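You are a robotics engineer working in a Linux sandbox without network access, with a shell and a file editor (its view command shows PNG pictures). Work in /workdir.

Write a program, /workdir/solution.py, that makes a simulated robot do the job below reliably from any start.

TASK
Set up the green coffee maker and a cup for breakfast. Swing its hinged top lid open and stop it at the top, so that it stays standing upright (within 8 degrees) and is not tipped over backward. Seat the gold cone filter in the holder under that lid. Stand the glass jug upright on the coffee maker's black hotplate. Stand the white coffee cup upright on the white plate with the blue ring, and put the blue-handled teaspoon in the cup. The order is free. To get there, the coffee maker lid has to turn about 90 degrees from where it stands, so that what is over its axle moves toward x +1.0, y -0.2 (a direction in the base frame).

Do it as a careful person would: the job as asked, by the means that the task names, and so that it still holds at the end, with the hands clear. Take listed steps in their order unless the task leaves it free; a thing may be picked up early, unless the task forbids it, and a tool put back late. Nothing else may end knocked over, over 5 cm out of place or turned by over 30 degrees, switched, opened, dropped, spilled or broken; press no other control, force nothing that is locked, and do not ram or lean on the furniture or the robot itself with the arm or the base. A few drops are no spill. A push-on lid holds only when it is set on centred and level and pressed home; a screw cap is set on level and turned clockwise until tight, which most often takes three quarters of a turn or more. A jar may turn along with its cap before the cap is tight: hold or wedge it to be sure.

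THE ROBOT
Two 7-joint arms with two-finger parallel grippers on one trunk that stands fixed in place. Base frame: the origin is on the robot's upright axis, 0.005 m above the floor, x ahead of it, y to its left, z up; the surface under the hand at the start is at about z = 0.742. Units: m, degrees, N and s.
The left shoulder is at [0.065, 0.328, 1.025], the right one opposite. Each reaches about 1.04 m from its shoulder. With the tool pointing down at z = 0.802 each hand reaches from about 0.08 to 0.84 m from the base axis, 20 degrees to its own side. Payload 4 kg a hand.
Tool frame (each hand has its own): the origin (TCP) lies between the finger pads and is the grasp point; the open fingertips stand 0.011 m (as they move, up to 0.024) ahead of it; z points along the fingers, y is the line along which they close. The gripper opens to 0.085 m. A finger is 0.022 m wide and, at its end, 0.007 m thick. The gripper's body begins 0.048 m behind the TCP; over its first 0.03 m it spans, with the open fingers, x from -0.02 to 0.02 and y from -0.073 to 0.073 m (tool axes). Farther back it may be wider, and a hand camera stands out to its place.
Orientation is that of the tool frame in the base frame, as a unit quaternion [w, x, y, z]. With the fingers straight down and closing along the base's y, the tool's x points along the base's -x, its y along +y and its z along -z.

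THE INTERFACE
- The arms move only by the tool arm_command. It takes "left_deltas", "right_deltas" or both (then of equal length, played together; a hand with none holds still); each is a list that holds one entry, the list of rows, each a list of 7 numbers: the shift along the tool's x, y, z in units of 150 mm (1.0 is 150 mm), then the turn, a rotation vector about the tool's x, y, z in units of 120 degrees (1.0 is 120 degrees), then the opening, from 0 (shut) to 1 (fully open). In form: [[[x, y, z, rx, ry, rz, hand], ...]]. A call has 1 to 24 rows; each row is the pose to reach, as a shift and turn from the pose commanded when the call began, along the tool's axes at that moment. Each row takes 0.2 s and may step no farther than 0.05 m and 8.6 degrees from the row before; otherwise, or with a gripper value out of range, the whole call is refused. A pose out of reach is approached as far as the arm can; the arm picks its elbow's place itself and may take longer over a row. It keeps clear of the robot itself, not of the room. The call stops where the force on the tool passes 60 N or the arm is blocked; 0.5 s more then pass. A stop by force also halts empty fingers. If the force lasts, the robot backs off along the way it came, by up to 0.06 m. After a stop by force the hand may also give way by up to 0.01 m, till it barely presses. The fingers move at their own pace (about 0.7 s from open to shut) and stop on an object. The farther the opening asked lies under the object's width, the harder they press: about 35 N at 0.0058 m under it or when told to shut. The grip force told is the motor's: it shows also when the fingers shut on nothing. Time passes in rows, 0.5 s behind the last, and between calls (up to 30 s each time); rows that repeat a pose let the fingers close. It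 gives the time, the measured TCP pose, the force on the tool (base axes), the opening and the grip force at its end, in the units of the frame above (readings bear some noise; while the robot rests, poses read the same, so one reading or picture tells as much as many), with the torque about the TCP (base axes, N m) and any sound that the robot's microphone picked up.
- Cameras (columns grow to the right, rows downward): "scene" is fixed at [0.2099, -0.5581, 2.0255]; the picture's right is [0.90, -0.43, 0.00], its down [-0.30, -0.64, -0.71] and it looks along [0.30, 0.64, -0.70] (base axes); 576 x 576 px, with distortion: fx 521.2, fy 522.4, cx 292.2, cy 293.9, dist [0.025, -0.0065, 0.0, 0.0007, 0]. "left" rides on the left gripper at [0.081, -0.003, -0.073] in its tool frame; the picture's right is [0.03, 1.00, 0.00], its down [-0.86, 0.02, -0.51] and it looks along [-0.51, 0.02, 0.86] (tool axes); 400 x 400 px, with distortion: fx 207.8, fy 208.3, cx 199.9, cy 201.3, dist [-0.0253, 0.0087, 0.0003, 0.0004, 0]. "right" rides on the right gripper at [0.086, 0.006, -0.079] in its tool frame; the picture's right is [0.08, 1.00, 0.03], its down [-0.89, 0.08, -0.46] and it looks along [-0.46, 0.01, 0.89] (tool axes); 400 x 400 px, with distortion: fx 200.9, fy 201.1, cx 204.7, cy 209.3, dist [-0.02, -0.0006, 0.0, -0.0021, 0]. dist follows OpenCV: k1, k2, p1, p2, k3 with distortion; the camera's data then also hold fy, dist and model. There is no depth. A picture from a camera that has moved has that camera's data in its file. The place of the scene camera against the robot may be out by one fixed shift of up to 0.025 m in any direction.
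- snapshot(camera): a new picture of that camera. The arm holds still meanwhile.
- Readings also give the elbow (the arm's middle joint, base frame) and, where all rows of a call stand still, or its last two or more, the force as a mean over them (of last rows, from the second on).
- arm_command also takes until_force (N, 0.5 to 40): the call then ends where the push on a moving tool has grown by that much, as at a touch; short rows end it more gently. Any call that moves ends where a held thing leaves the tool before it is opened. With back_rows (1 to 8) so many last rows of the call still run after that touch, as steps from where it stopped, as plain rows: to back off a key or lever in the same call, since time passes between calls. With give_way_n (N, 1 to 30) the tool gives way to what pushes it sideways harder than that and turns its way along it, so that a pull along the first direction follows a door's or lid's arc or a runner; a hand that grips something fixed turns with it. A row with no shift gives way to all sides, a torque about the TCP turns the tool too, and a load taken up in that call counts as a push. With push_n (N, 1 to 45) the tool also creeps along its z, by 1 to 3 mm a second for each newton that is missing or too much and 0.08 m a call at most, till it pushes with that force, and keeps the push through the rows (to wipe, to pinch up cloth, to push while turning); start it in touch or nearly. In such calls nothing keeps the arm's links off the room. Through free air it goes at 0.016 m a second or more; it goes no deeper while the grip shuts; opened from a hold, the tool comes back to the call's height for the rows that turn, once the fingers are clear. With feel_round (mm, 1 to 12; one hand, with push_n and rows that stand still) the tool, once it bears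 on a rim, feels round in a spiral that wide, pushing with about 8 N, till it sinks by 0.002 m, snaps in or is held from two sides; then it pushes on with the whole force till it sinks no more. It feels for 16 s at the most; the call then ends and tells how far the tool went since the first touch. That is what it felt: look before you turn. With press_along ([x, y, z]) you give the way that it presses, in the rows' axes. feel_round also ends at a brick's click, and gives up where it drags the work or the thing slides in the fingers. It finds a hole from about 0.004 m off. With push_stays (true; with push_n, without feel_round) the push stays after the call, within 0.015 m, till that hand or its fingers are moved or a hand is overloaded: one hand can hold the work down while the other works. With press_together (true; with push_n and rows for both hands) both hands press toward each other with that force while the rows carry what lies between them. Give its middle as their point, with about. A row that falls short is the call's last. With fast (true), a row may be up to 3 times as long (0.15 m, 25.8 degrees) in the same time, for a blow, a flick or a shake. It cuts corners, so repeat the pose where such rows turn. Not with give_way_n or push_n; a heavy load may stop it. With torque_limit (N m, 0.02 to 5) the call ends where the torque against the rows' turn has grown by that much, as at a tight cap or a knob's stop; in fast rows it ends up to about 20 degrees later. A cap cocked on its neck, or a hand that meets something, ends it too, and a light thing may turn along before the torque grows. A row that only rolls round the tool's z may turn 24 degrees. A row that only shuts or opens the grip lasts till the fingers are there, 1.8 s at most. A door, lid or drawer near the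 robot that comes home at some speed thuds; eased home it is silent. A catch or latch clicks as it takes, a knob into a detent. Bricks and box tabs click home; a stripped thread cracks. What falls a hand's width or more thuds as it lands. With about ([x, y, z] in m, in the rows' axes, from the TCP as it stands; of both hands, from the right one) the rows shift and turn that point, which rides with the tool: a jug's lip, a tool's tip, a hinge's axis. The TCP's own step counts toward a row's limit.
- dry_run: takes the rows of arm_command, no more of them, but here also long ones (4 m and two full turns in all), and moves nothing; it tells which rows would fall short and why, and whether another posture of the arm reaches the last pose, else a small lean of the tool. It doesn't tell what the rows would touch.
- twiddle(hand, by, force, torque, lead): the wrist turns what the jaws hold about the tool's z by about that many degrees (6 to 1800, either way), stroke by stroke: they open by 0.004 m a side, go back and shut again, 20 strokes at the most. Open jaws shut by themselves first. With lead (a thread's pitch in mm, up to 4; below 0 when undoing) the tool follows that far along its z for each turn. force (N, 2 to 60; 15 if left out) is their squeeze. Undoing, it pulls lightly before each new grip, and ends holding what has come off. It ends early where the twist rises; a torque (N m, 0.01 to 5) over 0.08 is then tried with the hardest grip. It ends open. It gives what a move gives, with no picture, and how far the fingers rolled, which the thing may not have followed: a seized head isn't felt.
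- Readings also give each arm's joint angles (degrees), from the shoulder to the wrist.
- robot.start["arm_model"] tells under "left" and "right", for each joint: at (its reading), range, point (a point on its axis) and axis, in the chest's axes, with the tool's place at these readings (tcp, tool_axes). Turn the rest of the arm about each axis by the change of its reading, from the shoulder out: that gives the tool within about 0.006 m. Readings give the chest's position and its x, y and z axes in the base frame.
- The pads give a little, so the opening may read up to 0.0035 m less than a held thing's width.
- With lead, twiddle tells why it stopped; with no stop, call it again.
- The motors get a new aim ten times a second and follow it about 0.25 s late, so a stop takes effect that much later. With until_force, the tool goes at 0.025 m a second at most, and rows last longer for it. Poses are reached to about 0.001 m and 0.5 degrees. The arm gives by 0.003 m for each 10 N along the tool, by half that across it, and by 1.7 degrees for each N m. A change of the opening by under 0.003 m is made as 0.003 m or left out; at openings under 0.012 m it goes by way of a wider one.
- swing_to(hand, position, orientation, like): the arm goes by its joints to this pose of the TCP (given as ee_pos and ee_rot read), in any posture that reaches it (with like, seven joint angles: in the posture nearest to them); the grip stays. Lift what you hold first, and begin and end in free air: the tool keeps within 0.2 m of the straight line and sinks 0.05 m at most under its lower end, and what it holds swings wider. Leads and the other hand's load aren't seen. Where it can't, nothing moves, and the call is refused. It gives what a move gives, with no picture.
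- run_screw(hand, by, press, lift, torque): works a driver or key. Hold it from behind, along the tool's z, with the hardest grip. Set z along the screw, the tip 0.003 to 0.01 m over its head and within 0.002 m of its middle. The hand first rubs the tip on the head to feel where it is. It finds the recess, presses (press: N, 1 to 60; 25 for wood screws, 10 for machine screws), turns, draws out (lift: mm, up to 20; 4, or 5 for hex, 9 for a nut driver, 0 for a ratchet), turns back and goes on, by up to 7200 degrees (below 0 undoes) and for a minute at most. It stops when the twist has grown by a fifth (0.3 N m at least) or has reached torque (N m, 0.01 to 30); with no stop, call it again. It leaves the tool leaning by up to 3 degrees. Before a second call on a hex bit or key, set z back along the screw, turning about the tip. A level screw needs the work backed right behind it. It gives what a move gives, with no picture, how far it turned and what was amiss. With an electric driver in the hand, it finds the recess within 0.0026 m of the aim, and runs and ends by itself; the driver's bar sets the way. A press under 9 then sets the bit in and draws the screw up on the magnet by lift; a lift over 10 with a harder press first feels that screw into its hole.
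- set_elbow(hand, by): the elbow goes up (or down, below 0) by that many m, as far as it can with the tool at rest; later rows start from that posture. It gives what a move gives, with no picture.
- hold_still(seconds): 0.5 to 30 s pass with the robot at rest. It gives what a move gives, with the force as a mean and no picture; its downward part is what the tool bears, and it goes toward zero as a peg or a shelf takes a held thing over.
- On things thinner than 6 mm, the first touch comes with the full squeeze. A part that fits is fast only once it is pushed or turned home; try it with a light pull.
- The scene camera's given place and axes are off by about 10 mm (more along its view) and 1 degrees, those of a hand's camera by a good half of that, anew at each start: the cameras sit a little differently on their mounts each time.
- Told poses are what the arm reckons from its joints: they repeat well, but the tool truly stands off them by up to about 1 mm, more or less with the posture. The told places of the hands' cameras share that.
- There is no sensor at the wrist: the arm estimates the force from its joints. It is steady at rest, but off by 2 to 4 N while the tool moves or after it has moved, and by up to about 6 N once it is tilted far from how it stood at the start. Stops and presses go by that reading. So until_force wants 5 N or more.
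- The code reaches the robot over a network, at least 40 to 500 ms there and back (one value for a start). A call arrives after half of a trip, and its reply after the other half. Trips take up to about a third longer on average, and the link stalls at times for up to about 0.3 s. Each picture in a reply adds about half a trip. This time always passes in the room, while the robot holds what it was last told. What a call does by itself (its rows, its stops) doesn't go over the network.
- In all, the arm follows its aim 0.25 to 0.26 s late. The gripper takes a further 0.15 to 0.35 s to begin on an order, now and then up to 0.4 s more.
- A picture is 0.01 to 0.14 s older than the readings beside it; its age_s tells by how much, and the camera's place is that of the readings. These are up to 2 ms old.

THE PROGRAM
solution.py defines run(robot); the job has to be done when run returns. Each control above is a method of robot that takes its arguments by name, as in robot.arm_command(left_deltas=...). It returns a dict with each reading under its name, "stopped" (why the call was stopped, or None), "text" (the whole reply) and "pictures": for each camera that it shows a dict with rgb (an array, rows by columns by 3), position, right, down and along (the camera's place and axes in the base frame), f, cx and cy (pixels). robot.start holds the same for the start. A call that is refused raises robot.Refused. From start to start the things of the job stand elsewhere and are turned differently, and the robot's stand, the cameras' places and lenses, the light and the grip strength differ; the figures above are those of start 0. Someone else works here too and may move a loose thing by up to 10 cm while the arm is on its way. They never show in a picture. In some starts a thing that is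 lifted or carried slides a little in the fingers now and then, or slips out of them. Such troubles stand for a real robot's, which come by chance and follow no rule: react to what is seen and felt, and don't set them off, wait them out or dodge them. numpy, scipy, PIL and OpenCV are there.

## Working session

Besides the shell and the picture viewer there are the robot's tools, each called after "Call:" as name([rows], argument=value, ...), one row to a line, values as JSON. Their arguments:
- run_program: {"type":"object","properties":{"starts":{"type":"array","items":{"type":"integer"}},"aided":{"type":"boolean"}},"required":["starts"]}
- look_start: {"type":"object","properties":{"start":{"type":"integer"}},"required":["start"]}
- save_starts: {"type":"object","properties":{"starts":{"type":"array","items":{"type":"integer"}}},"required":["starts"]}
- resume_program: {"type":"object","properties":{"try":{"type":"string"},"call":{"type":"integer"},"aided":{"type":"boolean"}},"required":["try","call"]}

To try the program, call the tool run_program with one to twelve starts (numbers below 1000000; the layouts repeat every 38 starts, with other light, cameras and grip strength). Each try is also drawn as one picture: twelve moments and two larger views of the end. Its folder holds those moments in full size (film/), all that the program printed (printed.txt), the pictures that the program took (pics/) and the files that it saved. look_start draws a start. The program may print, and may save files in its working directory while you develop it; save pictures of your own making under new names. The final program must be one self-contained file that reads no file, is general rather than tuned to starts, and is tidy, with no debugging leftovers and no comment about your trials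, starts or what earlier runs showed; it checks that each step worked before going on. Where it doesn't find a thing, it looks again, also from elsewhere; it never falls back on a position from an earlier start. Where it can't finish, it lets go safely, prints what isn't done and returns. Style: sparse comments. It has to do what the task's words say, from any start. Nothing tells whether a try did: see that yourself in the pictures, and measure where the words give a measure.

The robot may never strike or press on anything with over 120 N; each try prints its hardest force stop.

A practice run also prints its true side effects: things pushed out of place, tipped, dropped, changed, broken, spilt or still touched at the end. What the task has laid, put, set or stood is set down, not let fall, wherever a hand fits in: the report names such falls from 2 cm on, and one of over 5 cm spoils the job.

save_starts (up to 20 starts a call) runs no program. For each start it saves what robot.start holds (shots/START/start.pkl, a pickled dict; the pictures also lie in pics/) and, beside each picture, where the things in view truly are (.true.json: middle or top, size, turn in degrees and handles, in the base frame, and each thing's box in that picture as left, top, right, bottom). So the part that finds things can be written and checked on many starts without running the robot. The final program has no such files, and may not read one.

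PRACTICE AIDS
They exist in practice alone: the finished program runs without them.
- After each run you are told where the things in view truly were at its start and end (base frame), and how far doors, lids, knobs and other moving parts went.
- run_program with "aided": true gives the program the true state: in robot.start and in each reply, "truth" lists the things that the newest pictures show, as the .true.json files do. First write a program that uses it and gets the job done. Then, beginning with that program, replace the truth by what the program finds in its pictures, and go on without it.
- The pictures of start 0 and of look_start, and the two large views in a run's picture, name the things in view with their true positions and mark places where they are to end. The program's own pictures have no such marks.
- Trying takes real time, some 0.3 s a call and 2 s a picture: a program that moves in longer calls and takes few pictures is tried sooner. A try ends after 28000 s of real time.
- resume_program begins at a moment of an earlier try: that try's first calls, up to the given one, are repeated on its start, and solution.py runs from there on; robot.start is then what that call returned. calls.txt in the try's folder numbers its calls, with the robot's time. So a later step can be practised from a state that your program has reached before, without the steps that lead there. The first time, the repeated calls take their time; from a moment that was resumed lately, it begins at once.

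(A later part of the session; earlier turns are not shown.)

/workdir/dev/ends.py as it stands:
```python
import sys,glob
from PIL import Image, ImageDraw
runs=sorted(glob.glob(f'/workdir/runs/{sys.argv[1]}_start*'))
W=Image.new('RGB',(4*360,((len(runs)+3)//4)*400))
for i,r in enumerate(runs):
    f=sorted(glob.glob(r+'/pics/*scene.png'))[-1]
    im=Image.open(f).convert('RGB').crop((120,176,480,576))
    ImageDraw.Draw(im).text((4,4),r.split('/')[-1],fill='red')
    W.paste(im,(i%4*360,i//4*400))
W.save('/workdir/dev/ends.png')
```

Call:
run_program(starts=[285039,285156,285273,285390,285507,285624,285741,285858,285936,286092,286209,286365])

```text
start 285039: the program ran to its end; ended at 365 s after 229 calls; force stops 0; side effects: none; picture: runs/036_start285039/film.png
truly, at the start (base frame, m): coffee maker lid middle [0.673, 0.062, 1.223], turned to -0.0 degrees (shut 0.0, open 100.0); coffee filter middle [0.439, -0.177, 0.963], turned -87.0 degrees; coffee jug middle [0.432, 0.242, 0.979], turned -38.0 degrees; coffee maker hotplate top [0.624, 0.071, 0.939], turned -100.0 degrees; coffee cup middle [0.6, -0.096, 0.939], turned 138.0 degrees; side plate middle [0.404, 0.041, 0.921], turned -102.0 degrees; teaspoon middle [0.594, -0.197, 0.914], turned -19.0 degrees; coffee cup1 top [0.611, -0.106, 0.914], turned 138.0 degrees; hob plus key middle [0.407, 0.416, 0.882], slid to -0.0 (shut 0.0, open 0.002); hob minus key middle [0.413, 0.466, 0.882], slid to -0.0 (shut 0.0, open 0.002); small front ring key middle [0.422, 0.554, 0.882], slid to -0.0 (shut 0.0, open 0.002); oven temperature dial middle [0.344, 0.459, 0.778], turned to 0.0 degrees (shut 0.0, open 300.0); large back ring key middle [0.429, 0.616, 0.882], slid to -0.0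 (shut 0.0, open 0.002); tap spout middle [0.677, -0.546, 1.002], turned to 0.0 degrees (shut -20.0, open 75.0); coffee maker switch middle [0.536, 0.033, 0.925], turned to -10.0 degrees (shut -10.0, open 10.0); small back ring key middle [0.435, 0.677, 0.882], slid to -0.0 (shut 0.0, open 0.002)
truly, at the end (base frame, m): coffee maker lid middle [0.803, 0.039, 1.353], turned to 89.6 degrees (shut 0.0, open 100.0); coffee filter middle [0.623, 0.072, 1.155], turned -45.0 degrees; coffee jug middle [0.611, 0.091, 1.009], turned 126.0 degrees; coffee maker hotplate top [0.624, 0.071, 0.939], turned -100.0 degrees; coffee cup middle [0.394, 0.05, 0.948], turned 138.0 degrees; side plate middle [0.404, 0.041, 0.921], turned -102.0 degrees; teaspoon middle [0.377, 0.055, 0.98], turned -24.0 degrees; coffee cup1 top [0.405, 0.04, 0.923], turned 138.0 degrees; hob plus key middle [0.407, 0.416, 0.882], slid to -0.0 (shut 0.0, open 0.002); hob minus key middle [0.413, 0.466, 0.882], slid to -0.0 (shut 0.0, open 0.002); small front ring key middle [0.422, 0.554, 0.882], slid to -0.0 (shut 0.0, open 0.002)
truly, parts that move: coffee maker lid turns from 0 (shut) to 100 (open) degrees: -0 at the start, -0 to 89.6 on the way, 89.6 at the end; hob plus key slides from 0 (shut) to 2 (open) mm: -0 at the start, -0 to -0 on the way, -0 at the end; hob minus key slides from 0 (shut) to 2 (open) mm: -0 at the start, -0 to -0 on the way, -0 at the end; small front ring key slides from 0 (shut) to 2 (open) mm: -0 at the start, -0 to -0 on the way, -0 at the end; oven temperature dial turns from 0 (shut) to 300 (open) degrees: 0 at the start, 0 to 0 on the way, 0 at the end; large back ring key slides from 0 (shut) to 2 (open) mm: -0 at the start, -0 to -0 on the way, -0 at the end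; tap spout turns from -20 (shut) to 75 (open) degrees: 0 at the start, 0 to 0 on the way, 0 at the end; coffee maker switch turns from -10 (shut) to 10 (open) degrees: -10 at the start, -10 to -10 on the way, -10 at the end
jug: it has slipped out of the fingers
All done.

start 285156: the program ran to its end; ended at 315 s after 189 calls; force stops 0; side effects: none; picture: runs/036_start285156/film.png
truly, at the start (base frame, m): coffee maker lid middle [0.678, 0.025, 1.219], turned to -0.0 degrees (shut 0.0, open 100.0); coffee filter middle [0.401, -0.179, 0.959], turned -89.0 degrees; coffee jug middle [0.409, 0.19, 0.975], turned -117.0 degrees; coffee maker hotplate top [0.63, 0.034, 0.935], turned -100.0 degrees; coffee cup middle [0.593, -0.144, 0.933], turned -105.0 degrees; side plate middle [0.43, 0.017, 0.916], turned -89.0 degrees; teaspoon middle [0.667, -0.242, 0.911], turned 85.0 degrees; coffee cup1 top [0.597, -0.131, 0.909], turned -105.0 degrees; hob plus key middle [0.415, 0.38, 0.878], slid to -0.0 (shut 0.0, open 0.002); hob minus key middle [0.42, 0.429, 0.878], slid to -0.0 (shut 0.0, open 0.002); small front ring key middle [0.43, 0.518, 0.878], slid to -0.0 (shut 0.0, open 0.002); large back ring key middle [0.437, 0.58, 0.878], slid to -0.0 (shut 0.0, open 0.002); oven temperature dial middle [0.352, 0.423, 0.774], turned to 0.0 degrees (shut 0.0, open 300.0); small back ring key middle [0.444, 0.641, 0.878], slid to -0.0 (shut 0.0, open 0.002); tap spout middle [0.68, -0.584, 0.998], turned to 0.0 degrees (shut -20.0, open 75.0); washing-up liquid cap middle [0.788, -0.264, 1.088], turned -96.0 degrees
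truly, at the end (base frame, m): coffee maker lid middle [0.808, 0.001, 1.349], turned to 89.5 degrees (shut 0.0, open 100.0); coffee filter middle [0.628, 0.036, 1.151], turned -45.0 degrees; coffee jug middle [0.613, 0.015, 1.005], turned -129.0 degrees; coffee maker hotplate top [0.63, 0.034, 0.935], turned -100.0 degrees; coffee cup middle [0.426, 0.004, 0.941], turned -105.0 degrees; side plate middle [0.43, 0.017, 0.916], turned -89.0 degrees; teaspoon middle [0.443, -0.01, 0.97], turned 120.0 degrees; coffee cup1 top [0.43, 0.017, 0.918], turned -105.0 degrees; hob plus key middle [0.415, 0.38, 0.878], slid to -0.0 (shut 0.0, open 0.002); hob minus key middle [0.42, 0.429, 0.878], slid to -0.0 (shut 0.0, open 0.002)
truly, parts that move: coffee maker lid turns from 0 (shut) to 100 (open) degrees: -0 at the start, -0 to 89.5 on the way, 89.5 at the end; hob plus key slides from 0 (shut) to 2 (open) mm: -0 at the start, -0 to -0 on the way, -0 at the end; hob minus key slides from 0 (shut) to 2 (open) mm: -0 at the start, -0 to -0 on the way, -0 at the end; small front ring key slides from 0 (shut) to 2 (open) mm: -0 at the start, -0 to -0 on the way, -0 at the end; large back ring key slides from 0 (shut) to 2 (open) mm: -0 at the start, -0 to -0 on the way, -0 at the end; oven temperature dial turns from 0 (shut) to 300 (open) degrees: 0 at the start, 0 to 0 on the way, 0 at the end; small back ring key slides from 0 (shut) to 2 (open) mm: -0 at the start, -0 to -0 on the way, -0 at the end; tap spout turns from -20 (shut) to 75 (open) degrees: 0 at the start, 0 to 0 on the way, 0 at the end
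filter: the filter has been moved
All done.

start 285273: the program ran to its end; ended at 345 s after 192 calls; force stops 0; side effects: none; picture: runs/036_start285273/film.png
truly, at the start (base frame, m): coffee maker lid middle [0.658, 0.061, 1.223], turned to -0.0 degrees (shut 0.0, open 100.0); coffee filter middle [0.434, -0.178, 0.963], turned -77.0 degrees; coffee jug middle [0.375, 0.183, 0.979], turned -177.0 degrees; coffee maker hotplate top [0.609, 0.063, 0.939], turned -92.0 degrees; coffee cup middle [0.688, -0.11, 0.939], turned -12.0 degrees; side plate middle [0.399, -0.004, 0.921], turned -75.0 degrees; teaspoon middle [0.549, -0.179, 0.915], turned 100.0 degrees; coffee cup1 top [0.674, -0.107, 0.914], turned -12.0 degrees; hob plus key middle [0.348, 0.376, 0.881], slid to -0.0 (shut 0.0, open 0.002); hob minus key middle [0.346, 0.426, 0.881], slid to -0.0 (shut 0.0, open 0.002); small front ring key middle [0.344, 0.515, 0.881], slid to -0.0 (shut 0.0, open 0.002); large back ring key middle [0.342, 0.577, 0.881], slid to -0.0 (shut 0.0, open 0.002); oven temperature dial middle [0.279, 0.41, 0.777], turned to 0.0 degrees (shut 0.0, open 300.0); small back ring key middle [0.34, 0.639, 0.881], slid to -0.0 (shut 0.0, open 0.002); washing-up liquid cap middle [0.762, -0.212, 1.092], turned -53.0 degrees; coffee maker switch middle [0.527, 0.014, 0.925], turned to -10.0 degrees (shut -10.0, open 10.0)
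truly, at the end (base frame, m): coffee maker lid middle [0.79, 0.055, 1.353], turned to 89.5 degrees (shut 0.0, open 100.0); coffee filter middle [0.608, 0.062, 1.155], turned -45.0 degrees; coffee jug middle [0.584, 0.064, 1.009], turned 178.0 degrees; coffee maker hotplate top [0.609, 0.063, 0.939], turned -92.0 degrees; coffee cup middle [0.414, -0.007, 0.948], turned -12.0 degrees; side plate middle [0.399, -0.004, 0.921], turned -75.0 degrees; teaspoon middle [0.417, -0.033, 0.981], turned 116.0 degrees; coffee cup1 top [0.399, -0.004, 0.923], turned -12.0 degrees; hob plus key middle [0.348, 0.376, 0.881], slid to -0.0 (shut 0.0, open 0.002); hob minus key middle [0.346, 0.426, 0.881], slid to -0.0 (shut 0.0, open 0.002); small front ring key middle [0.344, 0.515, 0.881], slid to -0.0 (shut 0.0, open 0.002); large back ring key middle [0.342, 0.577, 0.881], slid to -0.0 (shut 0.0, open 0.002)
truly, parts that move: coffee maker lid turns from 0 (shut) to 100 (open) degrees: -0 at the start, -0 to 89.5 on the way, 89.5 at the end; hob plus key slides from 0 (shut) to 2 (open) mm: -0 at the start, -0 to -0 on the way, -0 at the end; hob minus key slides from 0 (shut) to 2 (open) mm: -0 at the start, -0 to -0 on the way, -0 at the end; small front ring key slides from 0 (shut) to 2 (open) mm: -0 at the start, -0 to -0 on the way, -0 at the end; large back ring key slides from 0 (shut) to 2 (open) mm: -0 at the start, -0 to -0 on the way, -0 at the end; oven temperature dial turns from 0 (shut) to 300 (open) degrees: 0 at the start, 0 to 0 on the way, 0 at the end; small back ring key slides from 0 (shut) to 2 (open) mm: -0 at the start, -0 to -0 on the way, -0 at the end; coffee maker switch turns from -10 (shut) to 10 (open) degrees: -10 at the start, -10 to -10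 on the way, -10 at the end
jug: the jug has been moved
All done.

start 285390: the program ran to its end; ended at 360 s after 218 calls; force stops 0; side effects: none; picture: runs/036_start285390/film.png
truly, at the start (base frame, m): coffee maker lid middle [0.653, 0.064, 1.213], turned to -0.0 degrees (shut 0.0, open 100.0); coffee filter middle [0.395, -0.165, 0.954], turned -108.0 degrees; coffee jug middle [0.425, 0.21, 0.97], turned 11.0 degrees; coffee maker hotplate top [0.604, 0.069, 0.93], turned -96.0 degrees; coffee cup middle [0.635, -0.125, 0.927], turned 178.0 degrees; side plate middle [0.413, 0.007, 0.91], turned -90.0 degrees; teaspoon middle [0.635, -0.211, 0.904], turned -159.0 degrees; coffee cup1 top [0.649, -0.125, 0.904], turned 178.0 degrees; hob plus key middle [0.363, 0.398, 0.872], slid to -0.0 (shut 0.0, open 0.002); hob minus key middle [0.365, 0.448, 0.872], slid to -0.0 (shut 0.0, open 0.002); small front ring key middle [0.368, 0.537, 0.872], slid to -0.0 (shut 0.0, open 0.002); large back ring key middle [0.37, 0.599, 0.872], slid to -0.0 (shut 0.0, open 0.002); oven temperature dial middle [0.297, 0.436, 0.768], turned to 0.0 degrees (shut 0.0, open 300.0); coffee maker switch middle [0.519, 0.025, 0.916], turned to -10.0 degrees (shut -10.0, open 10.0); tap spout middle [0.701, -0.543, 0.993], turned to 0.0 degrees (shut -20.0, open 75.0); coffee maker middle [0.653, 0.064, 1.053], turned -96.0 degrees
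truly, at the end (base frame, m): coffee maker lid middle [0.785, 0.05, 1.344], turned to 89.7 degrees (shut 0.0, open 100.0); coffee filter middle [0.604, 0.069, 1.146], turned -135.0 degrees; coffee jug middle [0.594, 0.091, 1.0], turned 115.0 degrees; coffee maker hotplate top [0.604, 0.069, 0.93], turned -96.0 degrees; coffee cup middle [0.399, 0.008, 0.935], turned 178.0 degrees; side plate middle [0.413, 0.007, 0.91], turned -90.0 degrees; teaspoon middle [0.44, 0.016, 0.964], turned -164.0 degrees; coffee cup1 top [0.413, 0.007, 0.912], turned 178.0 degrees; hob plus key middle [0.363, 0.398, 0.872], slid to -0.0 (shut 0.0, open 0.002); hob minus key middle [0.365, 0.448, 0.872], slid to -0.0 (shut 0.0, open 0.002); small front ring key middle [0.368, 0.537, 0.872], slid to -0.0 (shut 0.0, open 0.002)
truly, parts that move: coffee maker lid turns from 0 (shut) to 100 (open) degrees: -0 at the start, -0 to 89.7 on the way, 89.7 at the end; hob plus key slides from 0 (shut) to 2 (open) mm: -0 at the start, -0 to -0 on the way, -0 at the end; hob minus key slides from 0 (shut) to 2 (open) mm: -0 at the start, -0 to -0 on the way, -0 at the end; small front ring key slides from 0 (shut) to 2 (open) mm: -0 at the start, -0 to -0 on the way, -0 at the end; large back ring key slides from 0 (shut) to 2 (open) mm: -0 at the start, -0 to -0 on the way, -0 at the end; oven temperature dial turns from 0 (shut) to 300 (open) degrees: 0 at the start, 0 to 0 on the way, 0 at the end; coffee maker switch turns from -10 (shut) to 10 (open) degrees: -10 at the start, -10 to -10 on the way, -10 at the end; tap spout turns from -20 (shut) to 75 (open) degrees: 0 at the start, 0 to 0 on the way, 0 at the end
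jug: the jug has been moved
All done.

start 285507: the program ran to its end; ended at 345 s after 200 calls; force stops 0; side effects: none; picture: runs/036_start285507/film.png
truly, at the start (base frame, m): coffee maker lid middle [0.662, 0.059, 1.218], turned to -0.0 degrees (shut 0.0, open 100.0); coffee filter middle [0.393, -0.144, 0.958], turned -98.0 degrees; coffee jug middle [0.443, 0.199, 0.974], turned -7.0 degrees; coffee maker hotplate top [0.613, 0.067, 0.934], turned -100.0 degrees; coffee cup middle [0.581, -0.118, 0.934], turned -15.0 degrees; side plate middle [0.395, 0.031, 0.916], turned -83.0 degrees; teaspoon middle [0.556, -0.201, 0.909], turned 7.0 degrees; coffee cup1 top [0.567, -0.114, 0.909], turned -15.0 degrees; hob plus key middle [0.393, 0.41, 0.876], slid to -0.0 (shut 0.0, open 0.002); hob minus key middle [0.398, 0.459, 0.876], slid to -0.0 (shut 0.0, open 0.002); small front ring key middle [0.406, 0.548, 0.876], slid to -0.0 (shut 0.0, open 0.002); large back ring key middle [0.412, 0.61, 0.876], slid to -0.0 (shut 0.0, open 0.002); oven temperature dial middle [0.329, 0.452, 0.772], turned to 0.0 degrees (shut 0.0, open 300.0); tap spout middle [0.672, -0.55, 0.997], turned to 0.0 degrees (shut -20.0, open 75.0); coffee maker switch middle [0.526, 0.028, 0.92], turned to -10.0 degrees (shut -10.0, open 10.0); small back ring key middle [0.418, 0.671, 0.876], slid to -0.0 (shut 0.0, open 0.002)
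truly, at the end (base frame, m): coffee maker lid middle [0.792, 0.037, 1.348], turned to 89.5 degrees (shut 0.0, open 100.0); coffee filter middle [0.612, 0.067, 1.15], turned -135.0 degrees; coffee jug middle [0.598, 0.086, 1.004], turned 126.0 degrees; coffee maker hotplate top [0.613, 0.067, 0.934], turned -100.0 degrees; coffee cup middle [0.411, 0.027, 0.943], turned -15.0 degrees; side plate middle [0.395, 0.031, 0.916], turned -83.0 degrees; teaspoon middle [0.369, 0.047, 0.975], turned -34.0 degrees; coffee cup1 top [0.397, 0.031, 0.918], turned -15.0 degrees; hob plus key middle [0.393, 0.41, 0.876], slid to -0.0 (shut 0.0, open 0.002); hob minus key middle [0.398, 0.459, 0.876], slid to -0.0 (shut 0.0, open 0.002)
truly, parts that move: coffee maker lid turns from 0 (shut) to 100 (open) degrees: -0 at the start, -0 to 89.5 on the way, 89.5 at the end; hob plus key slides from 0 (shut) to 2 (open) mm: -0 at the start, -0 to -0 on the way, -0 at the end; hob minus key slides from 0 (shut) to 2 (open) mm: -0 at the start, -0 to -0 on the way, -0 at the end; small front ring key slides from 0 (shut) to 2 (open) mm: -0 at the start, -0 to -0 on the way, -0 at the end; large back ring key slides from 0 (shut) to 2 (open) mm: -0 at the start, -0 to -0 on the way, -0 at the end; oven temperature dial turns from 0 (shut) to 300 (open) degrees: 0 at the start, 0 to 0 on the way, 0 at the end; tap spout turns from -20 (shut) to 75 (open) degrees: 0 at the start, 0 to 0 on the way, 0 at the end; coffee maker switch turns from -10 (shut) to 10 (open) degrees: -10 at the start, -10 to -10 on the way, -10 at the end
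All done.

start 285624: the program ran to its end; ended at 391 s after 223 calls; force stops 0; side effects: none; picture: runs/036_start285624/film.png
truly, at the start (base frame, m): coffee maker lid middle [0.673, 0.03, 1.215], turned to -0.0 degrees (shut 0.0, open 100.0); coffee filter middle [0.393, -0.217, 0.956], turned -86.0 degrees; coffee jug middle [0.423, 0.152, 0.972], turned 9.0 degrees; coffee maker hotplate top [0.624, 0.032, 0.932], turned -92.0 degrees; coffee cup middle [0.694, -0.167, 0.928], turned 54.0 degrees; side plate middle [0.418, -0.025, 0.912], turned -78.0 degrees; teaspoon middle [0.572, -0.258, 0.906], turned 172.0 degrees; coffee cup1 top [0.686, -0.178, 0.906], turned 54.0 degrees; hob plus key middle [0.362, 0.344, 0.874], slid to -0.0 (shut 0.0, open 0.002); hob minus key middle [0.36, 0.393, 0.874], slid to -0.0 (shut 0.0, open 0.002); small front ring key middle [0.357, 0.482, 0.874], slid to -0.0 (shut 0.0, open 0.002); large back ring key middle [0.355, 0.544, 0.874], slid to -0.0 (shut 0.0, open 0.002); oven temperature dial middle [0.293, 0.377, 0.77], turned to 0.0 degrees (shut 0.0, open 300.0); small back ring key middle [0.353, 0.606, 0.874], slid to -0.0 (shut 0.0, open 0.002); coffee maker switch middle [0.542, -0.017, 0.918], turned to -10.0 degrees (shut -10.0, open 10.0); large front ring key middle [0.351, 0.668, 0.874], slid to -0.0 (shut 0.0, open 0.002)
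truly, at the end (base frame, m): coffee maker lid middle [0.806, 0.025, 1.346], turned to 89.6 degrees (shut 0.0, open 100.0); coffee filter middle [0.621, 0.026, 1.148], turned -47.0 degrees; coffee jug middle [0.616, 0.051, 1.002], turned 117.0 degrees; coffee maker hotplate top [0.624, 0.032, 0.932], turned -92.0 degrees; coffee cup middle [0.426, -0.013, 0.936], turned 53.0 degrees; side plate middle [0.418, -0.025, 0.912], turned -78.0 degrees; teaspoon middle [0.444, -0.029, 0.963], turned 168.0 degrees; coffee cup1 top [0.419, -0.024, 0.914], turned 53.0 degrees; hob plus key middle [0.362, 0.344, 0.874], slid to -0.0 (shut 0.0, open 0.002); hob minus key middle [0.36, 0.393, 0.874], slid to -0.0 (shut 0.0, open 0.002)
truly, parts that move: coffee maker lid turns from 0 (shut) to 100 (open) degrees: -0 at the start, -0 to 89.6 on the way, 89.6 at the end; hob plus key slides from 0 (shut) to 2 (open) mm: -0 at the start, -0 to -0 on the way, -0 at the end; hob minus key slides from 0 (shut) to 2 (open) mm: -0 at the start, -0 to -0 on the way, -0 at the end; small front ring key slides from 0 (shut) to 2 (open) mm: -0 at the start, -0 to -0 on the way, -0 at the end; large back ring key slides from 0 (shut) to 2 (open) mm: -0 at the start, -0 to -0 on the way, -0 at the end; oven temperature dial turns from 0 (shut) to 300 (open) degrees: 0 at the start, 0 to 0 on the way, 0 at the end; small back ring key slides from 0 (shut) to 2 (open) mm: -0 at the start, -0 to -0 on the way, -0 at the end; coffee maker switch turns from -10 (shut) to 10 (open) degrees: -10 at the start, -10 to -10 on the way, -10 at the end
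jug: the jug has been moved
All done.

start 285741: the program ran to its end; ended at 376 s after 252 calls; force stops 0; side effects: none; picture: runs/036_start285741/film.png
truly, at the start (base frame, m): coffee maker lid middle [0.674, 0.011, 1.204], turned to -0.0 degrees (shut 0.0, open 100.0); coffee filter middle [0.458, -0.217, 0.945], turned -116.0 degrees; coffee jug middle [0.448, 0.154, 0.961], turned -13.0 degrees; coffee maker hotplate top [0.625, 0.018, 0.921], turned -99.0 degrees; coffee cup middle [0.683, -0.173, 0.917], turned 31.0 degrees; side plate middle [0.398, -0.038, 0.901], turned -83.0 degrees; teaspoon middle [0.601, -0.261, 0.895], turned 8.0 degrees; coffee cup1 top [0.671, -0.18, 0.895], turned 31.0 degrees; hob plus key middle [0.399, 0.357, 0.863], slid to -0.0 (shut 0.0, open 0.002); hob minus key middle [0.403, 0.407, 0.863], slid to -0.0 (shut 0.0, open 0.002); small front ring key middle [0.41, 0.496, 0.863], slid to -0.0 (shut 0.0, open 0.002); large back ring key middle [0.415, 0.558, 0.863], slid to -0.0 (shut 0.0, open 0.002); oven temperature dial middle [0.334, 0.398, 0.759], turned to 0.0 degrees (shut 0.0, open 300.0); small back ring key middle [0.419, 0.619, 0.863], slid to -0.0 (shut 0.0, open 0.002); washing-up liquid cap middle [0.772, -0.273, 1.073], turned -47.0 degrees; coffee maker switch middle [0.538, -0.022, 0.907], turned to -10.0 degrees (shut -10.0, open 10.0)
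truly, at the end (base frame, m): coffee maker lid middle [0.805, -0.009, 1.335], turned to 89.8 degrees (shut 0.0, open 100.0); coffee filter middle [0.627, 0.021, 1.137], turned -120.0 degrees; filter holder top [0.621, 0.019, 1.083], turned -99.0 degrees; coffee jug middle [0.61, 0.039, 0.991], turned 127.0 degrees; coffee maker hotplate top [0.625, 0.018, 0.921], turned -99.0 degrees; coffee cup middle [0.41, -0.032, 0.925], turned 25.0 degrees; side plate middle [0.398, -0.038, 0.901], turned -83.0 degrees; teaspoon middle [0.374, -0.023, 0.954], turned -29.0 degrees; coffee cup1 top [0.398, -0.037, 0.903], turned 25.0 degrees; hob plus key middle [0.399, 0.357, 0.863], slid to -0.0 (shut 0.0, open 0.002); hob minus key middle [0.403, 0.407, 0.863], slid to -0.0 (shut 0.0, open 0.002); small front ring key middle [0.41, 0.496, 0.863], slid to -0.0 (shut 0.0, open 0.002); large back ring key middle [0.415, 0.558, 0.863], slid to -0.0 (shut 0.0, open 0.002)
truly, parts that move: coffee maker lid turns from 0 (shut) to 100 (open) degrees: -0 at the start, -0 to 89.8 on the way, 89.8 at the end; hob plus key slides from 0 (shut) to 2 (open) mm: -0 at the start, -0 to -0 on the way, -0 at the end; hob minus key slides from 0 (shut) to 2 (open) mm: -0 at the start, -0 to -0 on the way, -0 at the end; small front ring key slides from 0 (shut) to 2 (open) mm: -0 at the start, -0 to -0 on the way, -0 at the end; large back ring key slides from 0 (shut) to 2 (open) mm: -0 at the start, -0 to -0 on the way, -0 at the end; oven temperature dial turns from 0 (shut) to 300 (open) degrees: 0 at the start, 0 to 0 on the way, 0 at the end; small back ring key slides from 0 (shut) to 2 (open) mm: -0 at the start, -0 to -0 on the way, -0 at the end; coffee maker switch turns from -10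 (shut) to 10 (open) degrees: -10 at the start, -10 to -10 on the way, -10 at the end
cup: it has slipped out of the fingers
spoon: it has slipped out of the fingers
All done.

start 285858: the program ran to its end; ended at 358 s after 210 calls; force stops 0; side effects: none; picture: runs/036_start285858/film.png
truly, at the start (base frame, m): coffee maker lid middle [0.639, 0.142, 1.22], turned to -0.0 degrees (shut 0.0, open 100.0); coffee filter middle [0.438, -0.101, 0.961], turned 76.0 degrees; coffee jug middle [0.346, 0.277, 0.976], turned 36.0 degrees; coffee maker hotplate top [0.589, 0.141, 0.937], turned -89.0 degrees; coffee cup middle [0.621, -0.031, 0.933], turned -91.0 degrees; side plate middle [0.399, 0.077, 0.917], turned -74.0 degrees; teaspoon middle [0.625, -0.142, 0.911], turned 10.0 degrees; coffee cup1 top [0.621, -0.018, 0.911], turned -91.0 degrees; hob plus key middle [0.309, 0.437, 0.879], slid to -0.0 (shut 0.0, open 0.002); hob minus key middle [0.305, 0.487, 0.879], slid to -0.0 (shut 0.0, open 0.002); coffee maker switch middle [0.511, 0.087, 0.922], turned to -10.0 degrees (shut -10.0, open 10.0); small front ring key middle [0.296, 0.575, 0.879], slid to -0.0 (shut 0.0, open 0.002); coffee maker middle [0.638, 0.142, 1.059], turned -89.0 degrees; oven temperature dial middle [0.239, 0.467, 0.775], turned to 0.0 degrees (shut 0.0, open 300.0); tap spout middle [0.762, -0.454, 0.999], turned to 0.0 degrees (shut -20.0, open 75.0)
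truly, at the end (base frame, m): coffee maker lid middle [0.771, 0.145, 1.351], turned to 89.7 degrees (shut 0.0, open 100.0); coffee filter middle [0.587, 0.141, 1.153], turned 75.0 degrees; coffee jug middle [0.574, 0.161, 1.007], turned 122.0 degrees; coffee maker hotplate top [0.589, 0.141, 0.937], turned -89.0 degrees; coffee cup middle [0.398, 0.064, 0.94], turned -91.0 degrees; side plate middle [0.399, 0.077, 0.917], turned -74.0 degrees; teaspoon middle [0.376, 0.09, 0.968], turned -30.0 degrees; coffee cup1 top [0.399, 0.076, 0.918], turned -91.0 degrees; hob plus key middle [0.309, 0.437, 0.879], slid to -0.0 (shut 0.0, open 0.002); hob minus key middle [0.305, 0.487, 0.879], slid to -0.0 (shut 0.0, open 0.002); small front ring key middle [0.296, 0.575, 0.879], slid to -0.0 (shut 0.0, open 0.002)
truly, parts that move: coffee maker lid turns from 0 (shut) to 100 (open) degrees: -0 at the start, -0 to 89.7 on the way, 89.7 at the end; hob plus key slides from 0 (shut) to 2 (open) mm: -0 at the start, -0 to -0 on the way, -0 at the end; hob minus key slides from 0 (shut) to 2 (open) mm: -0 at the start, -0 to -0 on the way, -0 at the end; coffee maker switch turns from -10 (shut) to 10 (open) degrees: -10 at the start, -10 to -10 on the way, -10 at the end; small front ring key slides from 0 (shut) to 2 (open) mm: -0 at the start, -0 to -0 on the way, -0 at the end; oven temperature dial turns from 0 (shut) to 300 (open) degrees: 0 at the start, 0 to 0 on the way, 0 at the end; tap spout turns from -20 (shut) to 75 (open) degrees: 0 at the start, 0 to 0 on the way, 0 at the end; large back ring key slides from 0 (shut) to 2 (open) mm: -0 at the start, -0 to -0 on the way, -0 at the end
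filter: the filter has been moved
All done.

start 285936: the program ran to its end; ended at 342 s after 225 calls; force stops 0; side effects: none; picture: runs/036_start285936/film.png
truly, at the start (base frame, m): coffee maker lid middle [0.693, 0.053, 1.21], turned to -0.0 degrees (shut 0.0, open 100.0); coffee filter middle [0.402, -0.192, 0.951], turned 173.0 degrees; coffee jug middle [0.415, 0.189, 0.966], turned 26.0 degrees; coffee maker hotplate top [0.644, 0.057, 0.927], turned -96.0 degrees; coffee cup middle [0.615, -0.104, 0.926], turned -47.0 degrees; side plate middle [0.441, -0.006, 0.908], turned -90.0 degrees; teaspoon middle [0.712, -0.121, 0.901], turned -59.0 degrees; hob plus key middle [0.4, 0.384, 0.869], slid to -0.0 (shut 0.0, open 0.002); hob minus key middle [0.402, 0.434, 0.869], slid to -0.0 (shut 0.0, open 0.002); small front ring key middle [0.404, 0.523, 0.869], slid to -0.0 (shut 0.0, open 0.002); large back ring key middle [0.405, 0.585, 0.869], slid to -0.0 (shut 0.0, open 0.002); oven temperature dial middle [0.334, 0.422, 0.765], turned to 0.0 degrees (shut 0.0, open 300.0); small back ring key middle [0.407, 0.647, 0.869], slid to -0.0 (shut 0.0, open 0.002); coffee maker switch middle [0.559, 0.013, 0.912], turned to -10.0 degrees (shut -10.0, open 10.0)
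truly, at the end (base frame, m): coffee maker lid middle [0.825, 0.04, 1.341], turned to 89.7 degrees (shut 0.0, open 100.0); coffee filter middle [0.643, 0.057, 1.143], turned -165.0 degrees; coffee jug middle [0.634, 0.079, 0.997], turned 114.0 degrees; coffee maker hotplate top [0.644, 0.057, 0.927], turned -96.0 degrees; coffee cup middle [0.45, -0.016, 0.935], turned -47.0 degrees; side plate middle [0.441, -0.006, 0.908], turned -90.0 degrees; teaspoon middle [0.426, 0.022, 0.966], turned -65.0 degrees; hob plus key middle [0.4, 0.384, 0.869], slid to -0.0 (shut 0.0, open 0.002); hob minus key middle [0.402, 0.434, 0.869], slid to -0.0 (shut 0.0, open 0.002); small front ring key middle [0.404, 0.523, 0.869], slid to -0.0 (shut 0.0, open 0.002)
truly, parts that move: coffee maker lid turns from 0 (shut) to 100 (open) degrees: -0 at the start, -0 to 89.7 on the way, 89.7 at the end; hob plus key slides from 0 (shut) to 2 (open) mm: -0 at the start, -0 to -0 on the way, -0 at the end; hob minus key slides from 0 (shut) to 2 (open) mm: -0 at the start, -0 to -0 on the way, -0 at the end; small front ring key slides from 0 (shut) to 2 (open) mm: -0 at the start, -0 to -0 on the way, -0 at the end; large back ring key slides from 0 (shut) to 2 (open) mm: -0 at the start, -0 to -0 on the way, -0 at the end; oven temperature dial turns from 0 (shut) to 300 (open) degrees: 0 at the start, 0 to 0 on the way, 0 at the end; small back ring key slides from 0 (shut) to 2 (open) mm: -0 at the start, -0 to -0 on the way, -0 at the end; coffee maker switch turns from -10 (shut) to 10 (open) degrees: -10 at the start, -10 to -10 on the way, -10 at the end
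All done.

start 286092: the program ran to its end; ended at 373 s after 227 calls; force stops 0; side effects: none; picture: runs/036_start286092/film.png
truly, at the start (base frame, m): coffee maker lid middle [0.664, 0.071, 1.214], turned to -0.0 degrees (shut 0.0, open 100.0); coffee filter middle [0.405, -0.162, 0.954], turned 15.0 degrees; coffee jug middle [0.437, 0.235, 0.97], turned -3.0 degrees; coffee maker hotplate top [0.616, 0.079, 0.93], turned -100.0 degrees; coffee cup middle [0.555, -0.097, 0.928], turned 7.0 degrees; side plate middle [0.402, 0.027, 0.911], turned -87.0 degrees; teaspoon middle [0.713, -0.15, 0.904], turned -102.0 degrees; coffee cup1 top [0.541, -0.099, 0.904], turned 7.0 degrees; hob plus key middle [0.396, 0.422, 0.873], slid to -0.0 (shut 0.0, open 0.002); hob minus key middle [0.4, 0.472, 0.873], slid to -0.0 (shut 0.0, open 0.002); small front ring key middle [0.409, 0.561, 0.873], slid to -0.0 (shut 0.0, open 0.002); oven temperature dial middle [0.332, 0.465, 0.768], turned to 0.0 degrees (shut 0.0, open 300.0); large back ring key middle [0.415, 0.622, 0.873], slid to -0.0 (shut 0.0, open 0.002); tap spout middle [0.674, -0.538, 0.993], turned to 0.0 degrees (shut -20.0, open 75.0); coffee maker switch middle [0.528, 0.041, 0.916], turned to -10.0 degrees (shut -10.0, open 10.0); coffee maker middle [0.664, 0.071, 1.053], turned -100.0 degrees
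truly, at the end (base frame, m): coffee maker lid middle [0.794, 0.049, 1.344], turned to 89.3 degrees (shut 0.0, open 100.0); coffee filter middle [0.613, 0.08, 1.146], turned 30.0 degrees; coffee jug middle [0.602, 0.099, 1.0], turned 126.0 degrees; coffee maker hotplate top [0.616, 0.079, 0.93], turned -100.0 degrees; coffee cup middle [0.415, 0.029, 0.937], turned 7.0 degrees; side plate middle [0.402, 0.027, 0.911], turned -87.0 degrees; teaspoon middle [0.406, 0.056, 0.966], turned -93.0 degrees; coffee cup1 top [0.401, 0.027, 0.913], turned 7.0 degrees; hob plus key middle [0.396, 0.422, 0.873], slid to -0.0 (shut 0.0, open 0.002); hob minus key middle [0.4, 0.472, 0.873], slid to -0.0 (shut 0.0, open 0.002); small front ring key middle [0.409, 0.561, 0.873], slid to -0.0 (shut 0.0, open 0.002)
truly, parts that move: coffee maker lid turns from 0 (shut) to 100 (open) degrees: -0 at the start, -0 to 89.3 on the way, 89.3 at the end; hob plus key slides from 0 (shut) to 2 (open) mm: -0 at the start, -0 to -0 on the way, -0 at the end; hob minus key slides from 0 (shut) to 2 (open) mm: -0 at the start, -0 to -0 on the way, -0 at the end; small front ring key slides from 0 (shut) to 2 (open) mm: -0 at the start, -0 to -0 on the way, -0 at the end; oven temperature dial turns from 0 (shut) to 300 (open) degrees: 0 at the start, 0 to 0 on the way, 0 at the end; large back ring key slides from 0 (shut) to 2 (open) mm: -0 at the start, -0 to -0 on the way, -0 at the end; tap spout turns from -20 (shut) to 75 (open) degrees: 0 at the start, 0 to 0 on the way, 0 at the end; coffee maker switch turns from -10 (shut) to 10 (open) degrees: -10 at the start, -10 to -10 on the way, -10 at the end
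filter: the filter has been moved
All done.

start 286209: the program ran to its end; ended at 361 s after 223 calls; force stops 0; side effects: none; picture: runs/036_start286209/film.png
truly, at the start (base frame, m): coffee maker lid middle [0.666, 0.142, 1.212], turned to -0.0 degrees (shut 0.0, open 100.0); coffee filter middle [0.38, -0.104, 0.952], turned 174.0 degrees; coffee jug middle [0.437, 0.257, 0.968], turned -13.0 degrees; coffee maker hotplate top [0.617, 0.144, 0.928], turned -93.0 degrees; coffee cup middle [0.636, -0.038, 0.925], turned 107.0 degrees; side plate middle [0.392, 0.08, 0.908], turned -111.0 degrees; teaspoon middle [0.671, -0.144, 0.902], turned -8.0 degrees; coffee cup1 top [0.64, -0.05, 0.902], turned 107.0 degrees; hob plus key middle [0.358, 0.459, 0.87], slid to -0.0 (shut 0.0, open 0.002); hob minus key middle [0.356, 0.509, 0.87], slid to -0.0 (shut 0.0, open 0.002); coffee maker switch middle [0.535, 0.096, 0.914], turned to -10.0 degrees (shut -10.0, open 10.0); small front ring key middle [0.354, 0.598, 0.87], slid to -0.0 (shut 0.0, open 0.002); coffee maker middle [0.666, 0.142, 1.051], turned -93.0 degrees; oven temperature dial middle [0.289, 0.493, 0.766], turned to 0.0 degrees (shut 0.0, open 300.0); tap spout middle [0.749, -0.461, 0.991], turned to 0.0 degrees (shut -20.0, open 75.0)
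truly, at the end (base frame, m): coffee maker lid middle [0.799, 0.136, 1.342], turned to 89.8 degrees (shut 0.0, open 100.0); coffee filter middle [0.616, 0.146, 1.144], turned 165.0 degrees; filter holder top [0.613, 0.145, 1.09], turned -93.0 degrees; coffee jug middle [0.606, 0.166, 0.998], turned 118.0 degrees; coffee maker hotplate top [0.617, 0.144, 0.928], turned -93.0 degrees; coffee cup middle [0.387, 0.093, 0.933], turned 107.0 degrees; side plate middle [0.392, 0.08, 0.908], turned -111.0 degrees; teaspoon middle [0.367, 0.094, 0.961], turned -21.0 degrees; coffee cup1 top [0.391, 0.08, 0.91], turned 107.0 degrees; hob plus key middle [0.358, 0.459, 0.87], slid to -0.0 (shut 0.0, open 0.002); hob minus key middle [0.356, 0.509, 0.87], slid to -0.0 (shut 0.0, open 0.002)
truly, parts that move: coffee maker lid turns from 0 (shut) to 100 (open) degrees: -0 at the start, -0 to 89.8 on the way, 89.8 at the end; hob plus key slides from 0 (shut) to 2 (open) mm: -0 at the start, -0 to -0 on the way, -0 at the end; hob minus key slides from 0 (shut) to 2 (open) mm: -0 at the start, -0 to -0 on the way, -0 at the end; coffee maker switch turns from -10 (shut) to 10 (open) degrees: -10 at the start, -10 to -10 on the way, -10 at the end; small front ring key slides from 0 (shut) to 2 (open) mm: -0 at the start, -0 to -0 on the way, -0 at the end; oven temperature dial turns from 0 (shut) to 300 (open) degrees: 0 at the start, 0 to 0 on the way, 0 at the end; tap spout turns from -20 (shut) to 75 (open) degrees: 0 at the start, 0 to 0 on the way, 0 at the end; utensil drawer slides from 0 (shut) to 384 (open) mm: 0 at the start, 0 to 0 on the way, 0 at the end
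filter: the filter has been moved
All done.

start 286365: the program ran to its end; ended at 405 s after 255 calls; force stops 0; side effects: none; picture: runs/036_start286365/film.png
truly, at the start (base frame, m): coffee maker lid middle [0.712, 0.168, 1.223], turned to -0.0 degrees (shut 0.0, open 100.0); coffee filter middle [0.504, -0.075, 0.964], turned -83.0 degrees; coffee jug middle [0.464, 0.298, 0.979], turned 157.0 degrees; coffee maker hotplate top [0.663, 0.167, 0.94], turned -90.0 degrees; coffee cup middle [0.645, 0.001, 0.936], turned 24.0 degrees; side plate middle [0.452, 0.104, 0.92], turned -76.0 degrees; teaspoon middle [0.761, -0.067, 0.913], turned -95.0 degrees; coffee cup1 top [0.633, -0.004, 0.913], turned 24.0 degrees; hob plus key middle [0.388, 0.468, 0.882], slid to -0.0 (shut 0.0, open 0.002); hob minus key middle [0.384, 0.518, 0.882], slid to -0.0 (shut 0.0, open 0.002); coffee maker switch middle [0.583, 0.115, 0.925], turned to -10.0 degrees (shut -10.0, open 10.0); small front ring key middle [0.378, 0.607, 0.882], slid to -0.0 (shut 0.0, open 0.002); oven temperature dial middle [0.318, 0.499, 0.778], turned to 0.0 degrees (shut 0.0, open 300.0); coffee maker middle [0.712, 0.168, 1.062], turned -90.0 degrees
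truly, at the end (base frame, m): coffee maker lid middle [0.846, 0.168, 1.354], turned to 90.2 degrees (shut 0.0, open 100.0); coffee filter middle [0.662, 0.17, 1.156], turned -29.0 degrees; filter holder top [0.659, 0.167, 1.102], turned -90.0 degrees; coffee jug middle [0.65, 0.189, 1.009], turned 120.0 degrees; coffee maker hotplate top [0.663, 0.167, 0.94], turned -90.0 degrees; coffee cup middle [0.464, 0.109, 0.943], turned 25.0 degrees; side plate middle [0.452, 0.104, 0.92], turned -76.0 degrees; teaspoon middle [0.446, 0.131, 0.972], turned -70.0 degrees; coffee cup1 top [0.452, 0.103, 0.921], turned 25.0 degrees
truly, parts that move: coffee maker lid turns from 0 (shut) to 100 (open) degrees: -0 at the start, -0 to 90.2 on the way, 90.2 at the end; hob plus key slides from 0 (shut) to 2 (open) mm: -0 at the start, -0 to -0 on the way, -0 at the end; hob minus key slides from 0 (shut) to 2 (open) mm: -0 at the start, -0 to -0 on the way, -0 at the end; coffee maker switch turns from -10 (shut) to 10 (open) degrees: -10 at the start, -10 to -10 on the way, -10 at the end; small front ring key slides from 0 (shut) to 2 (open) mm: -0 at the start, -0 to -0 on the way, -0 at the end; oven temperature dial turns from 0 (shut) to 300 (open) degrees: 0 at the start, 0 to 0 on the way, 0 at the end; tap spout turns from -20 (shut) to 75 (open) degrees: 0 at the start, 0 to 0 on the way, 0 at the end; utensil drawer slides from 0 (shut) to 384 (open) mm: 0 at the start, 0 to 0 on the way, 0 at the end
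spoon: it has slipped out of the fingers
All done.
```

```bash
cd /workdir; python dev/ends.py 036; cmp solution.py runs/036_start286365/solution.py && echo same file; grep -n "pickle\|[^_]open(\|truth\|DEV\|traceback" solution.py; grep -n "print(" solution.py; ls -l dev/ends.png
```

```text
same file
1727:            print(f"{name}: {trouble}")
1752:            print(f"Cannot go on: {trouble}")
1754:    print("Not done: " + "; ".join(missing) if missing else "All done.")
-rw-r--r-- 1 agent agent 2603481 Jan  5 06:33 dev/ends.png
```

View /workdir/dev/ends.png

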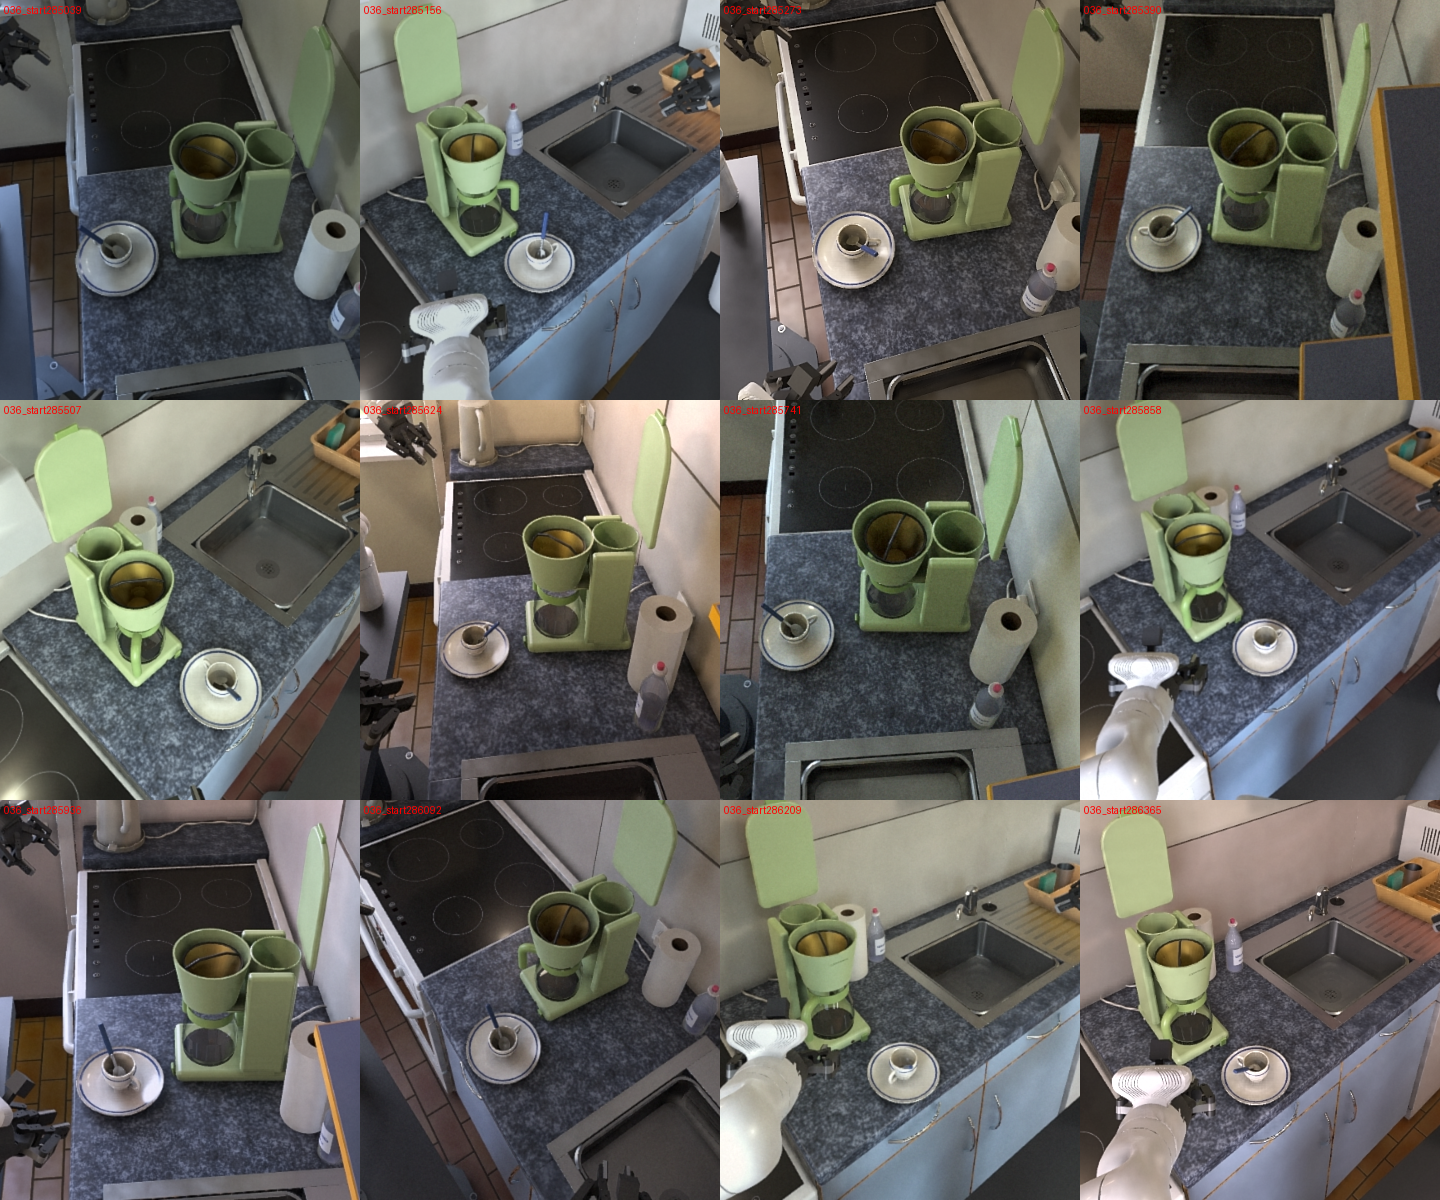

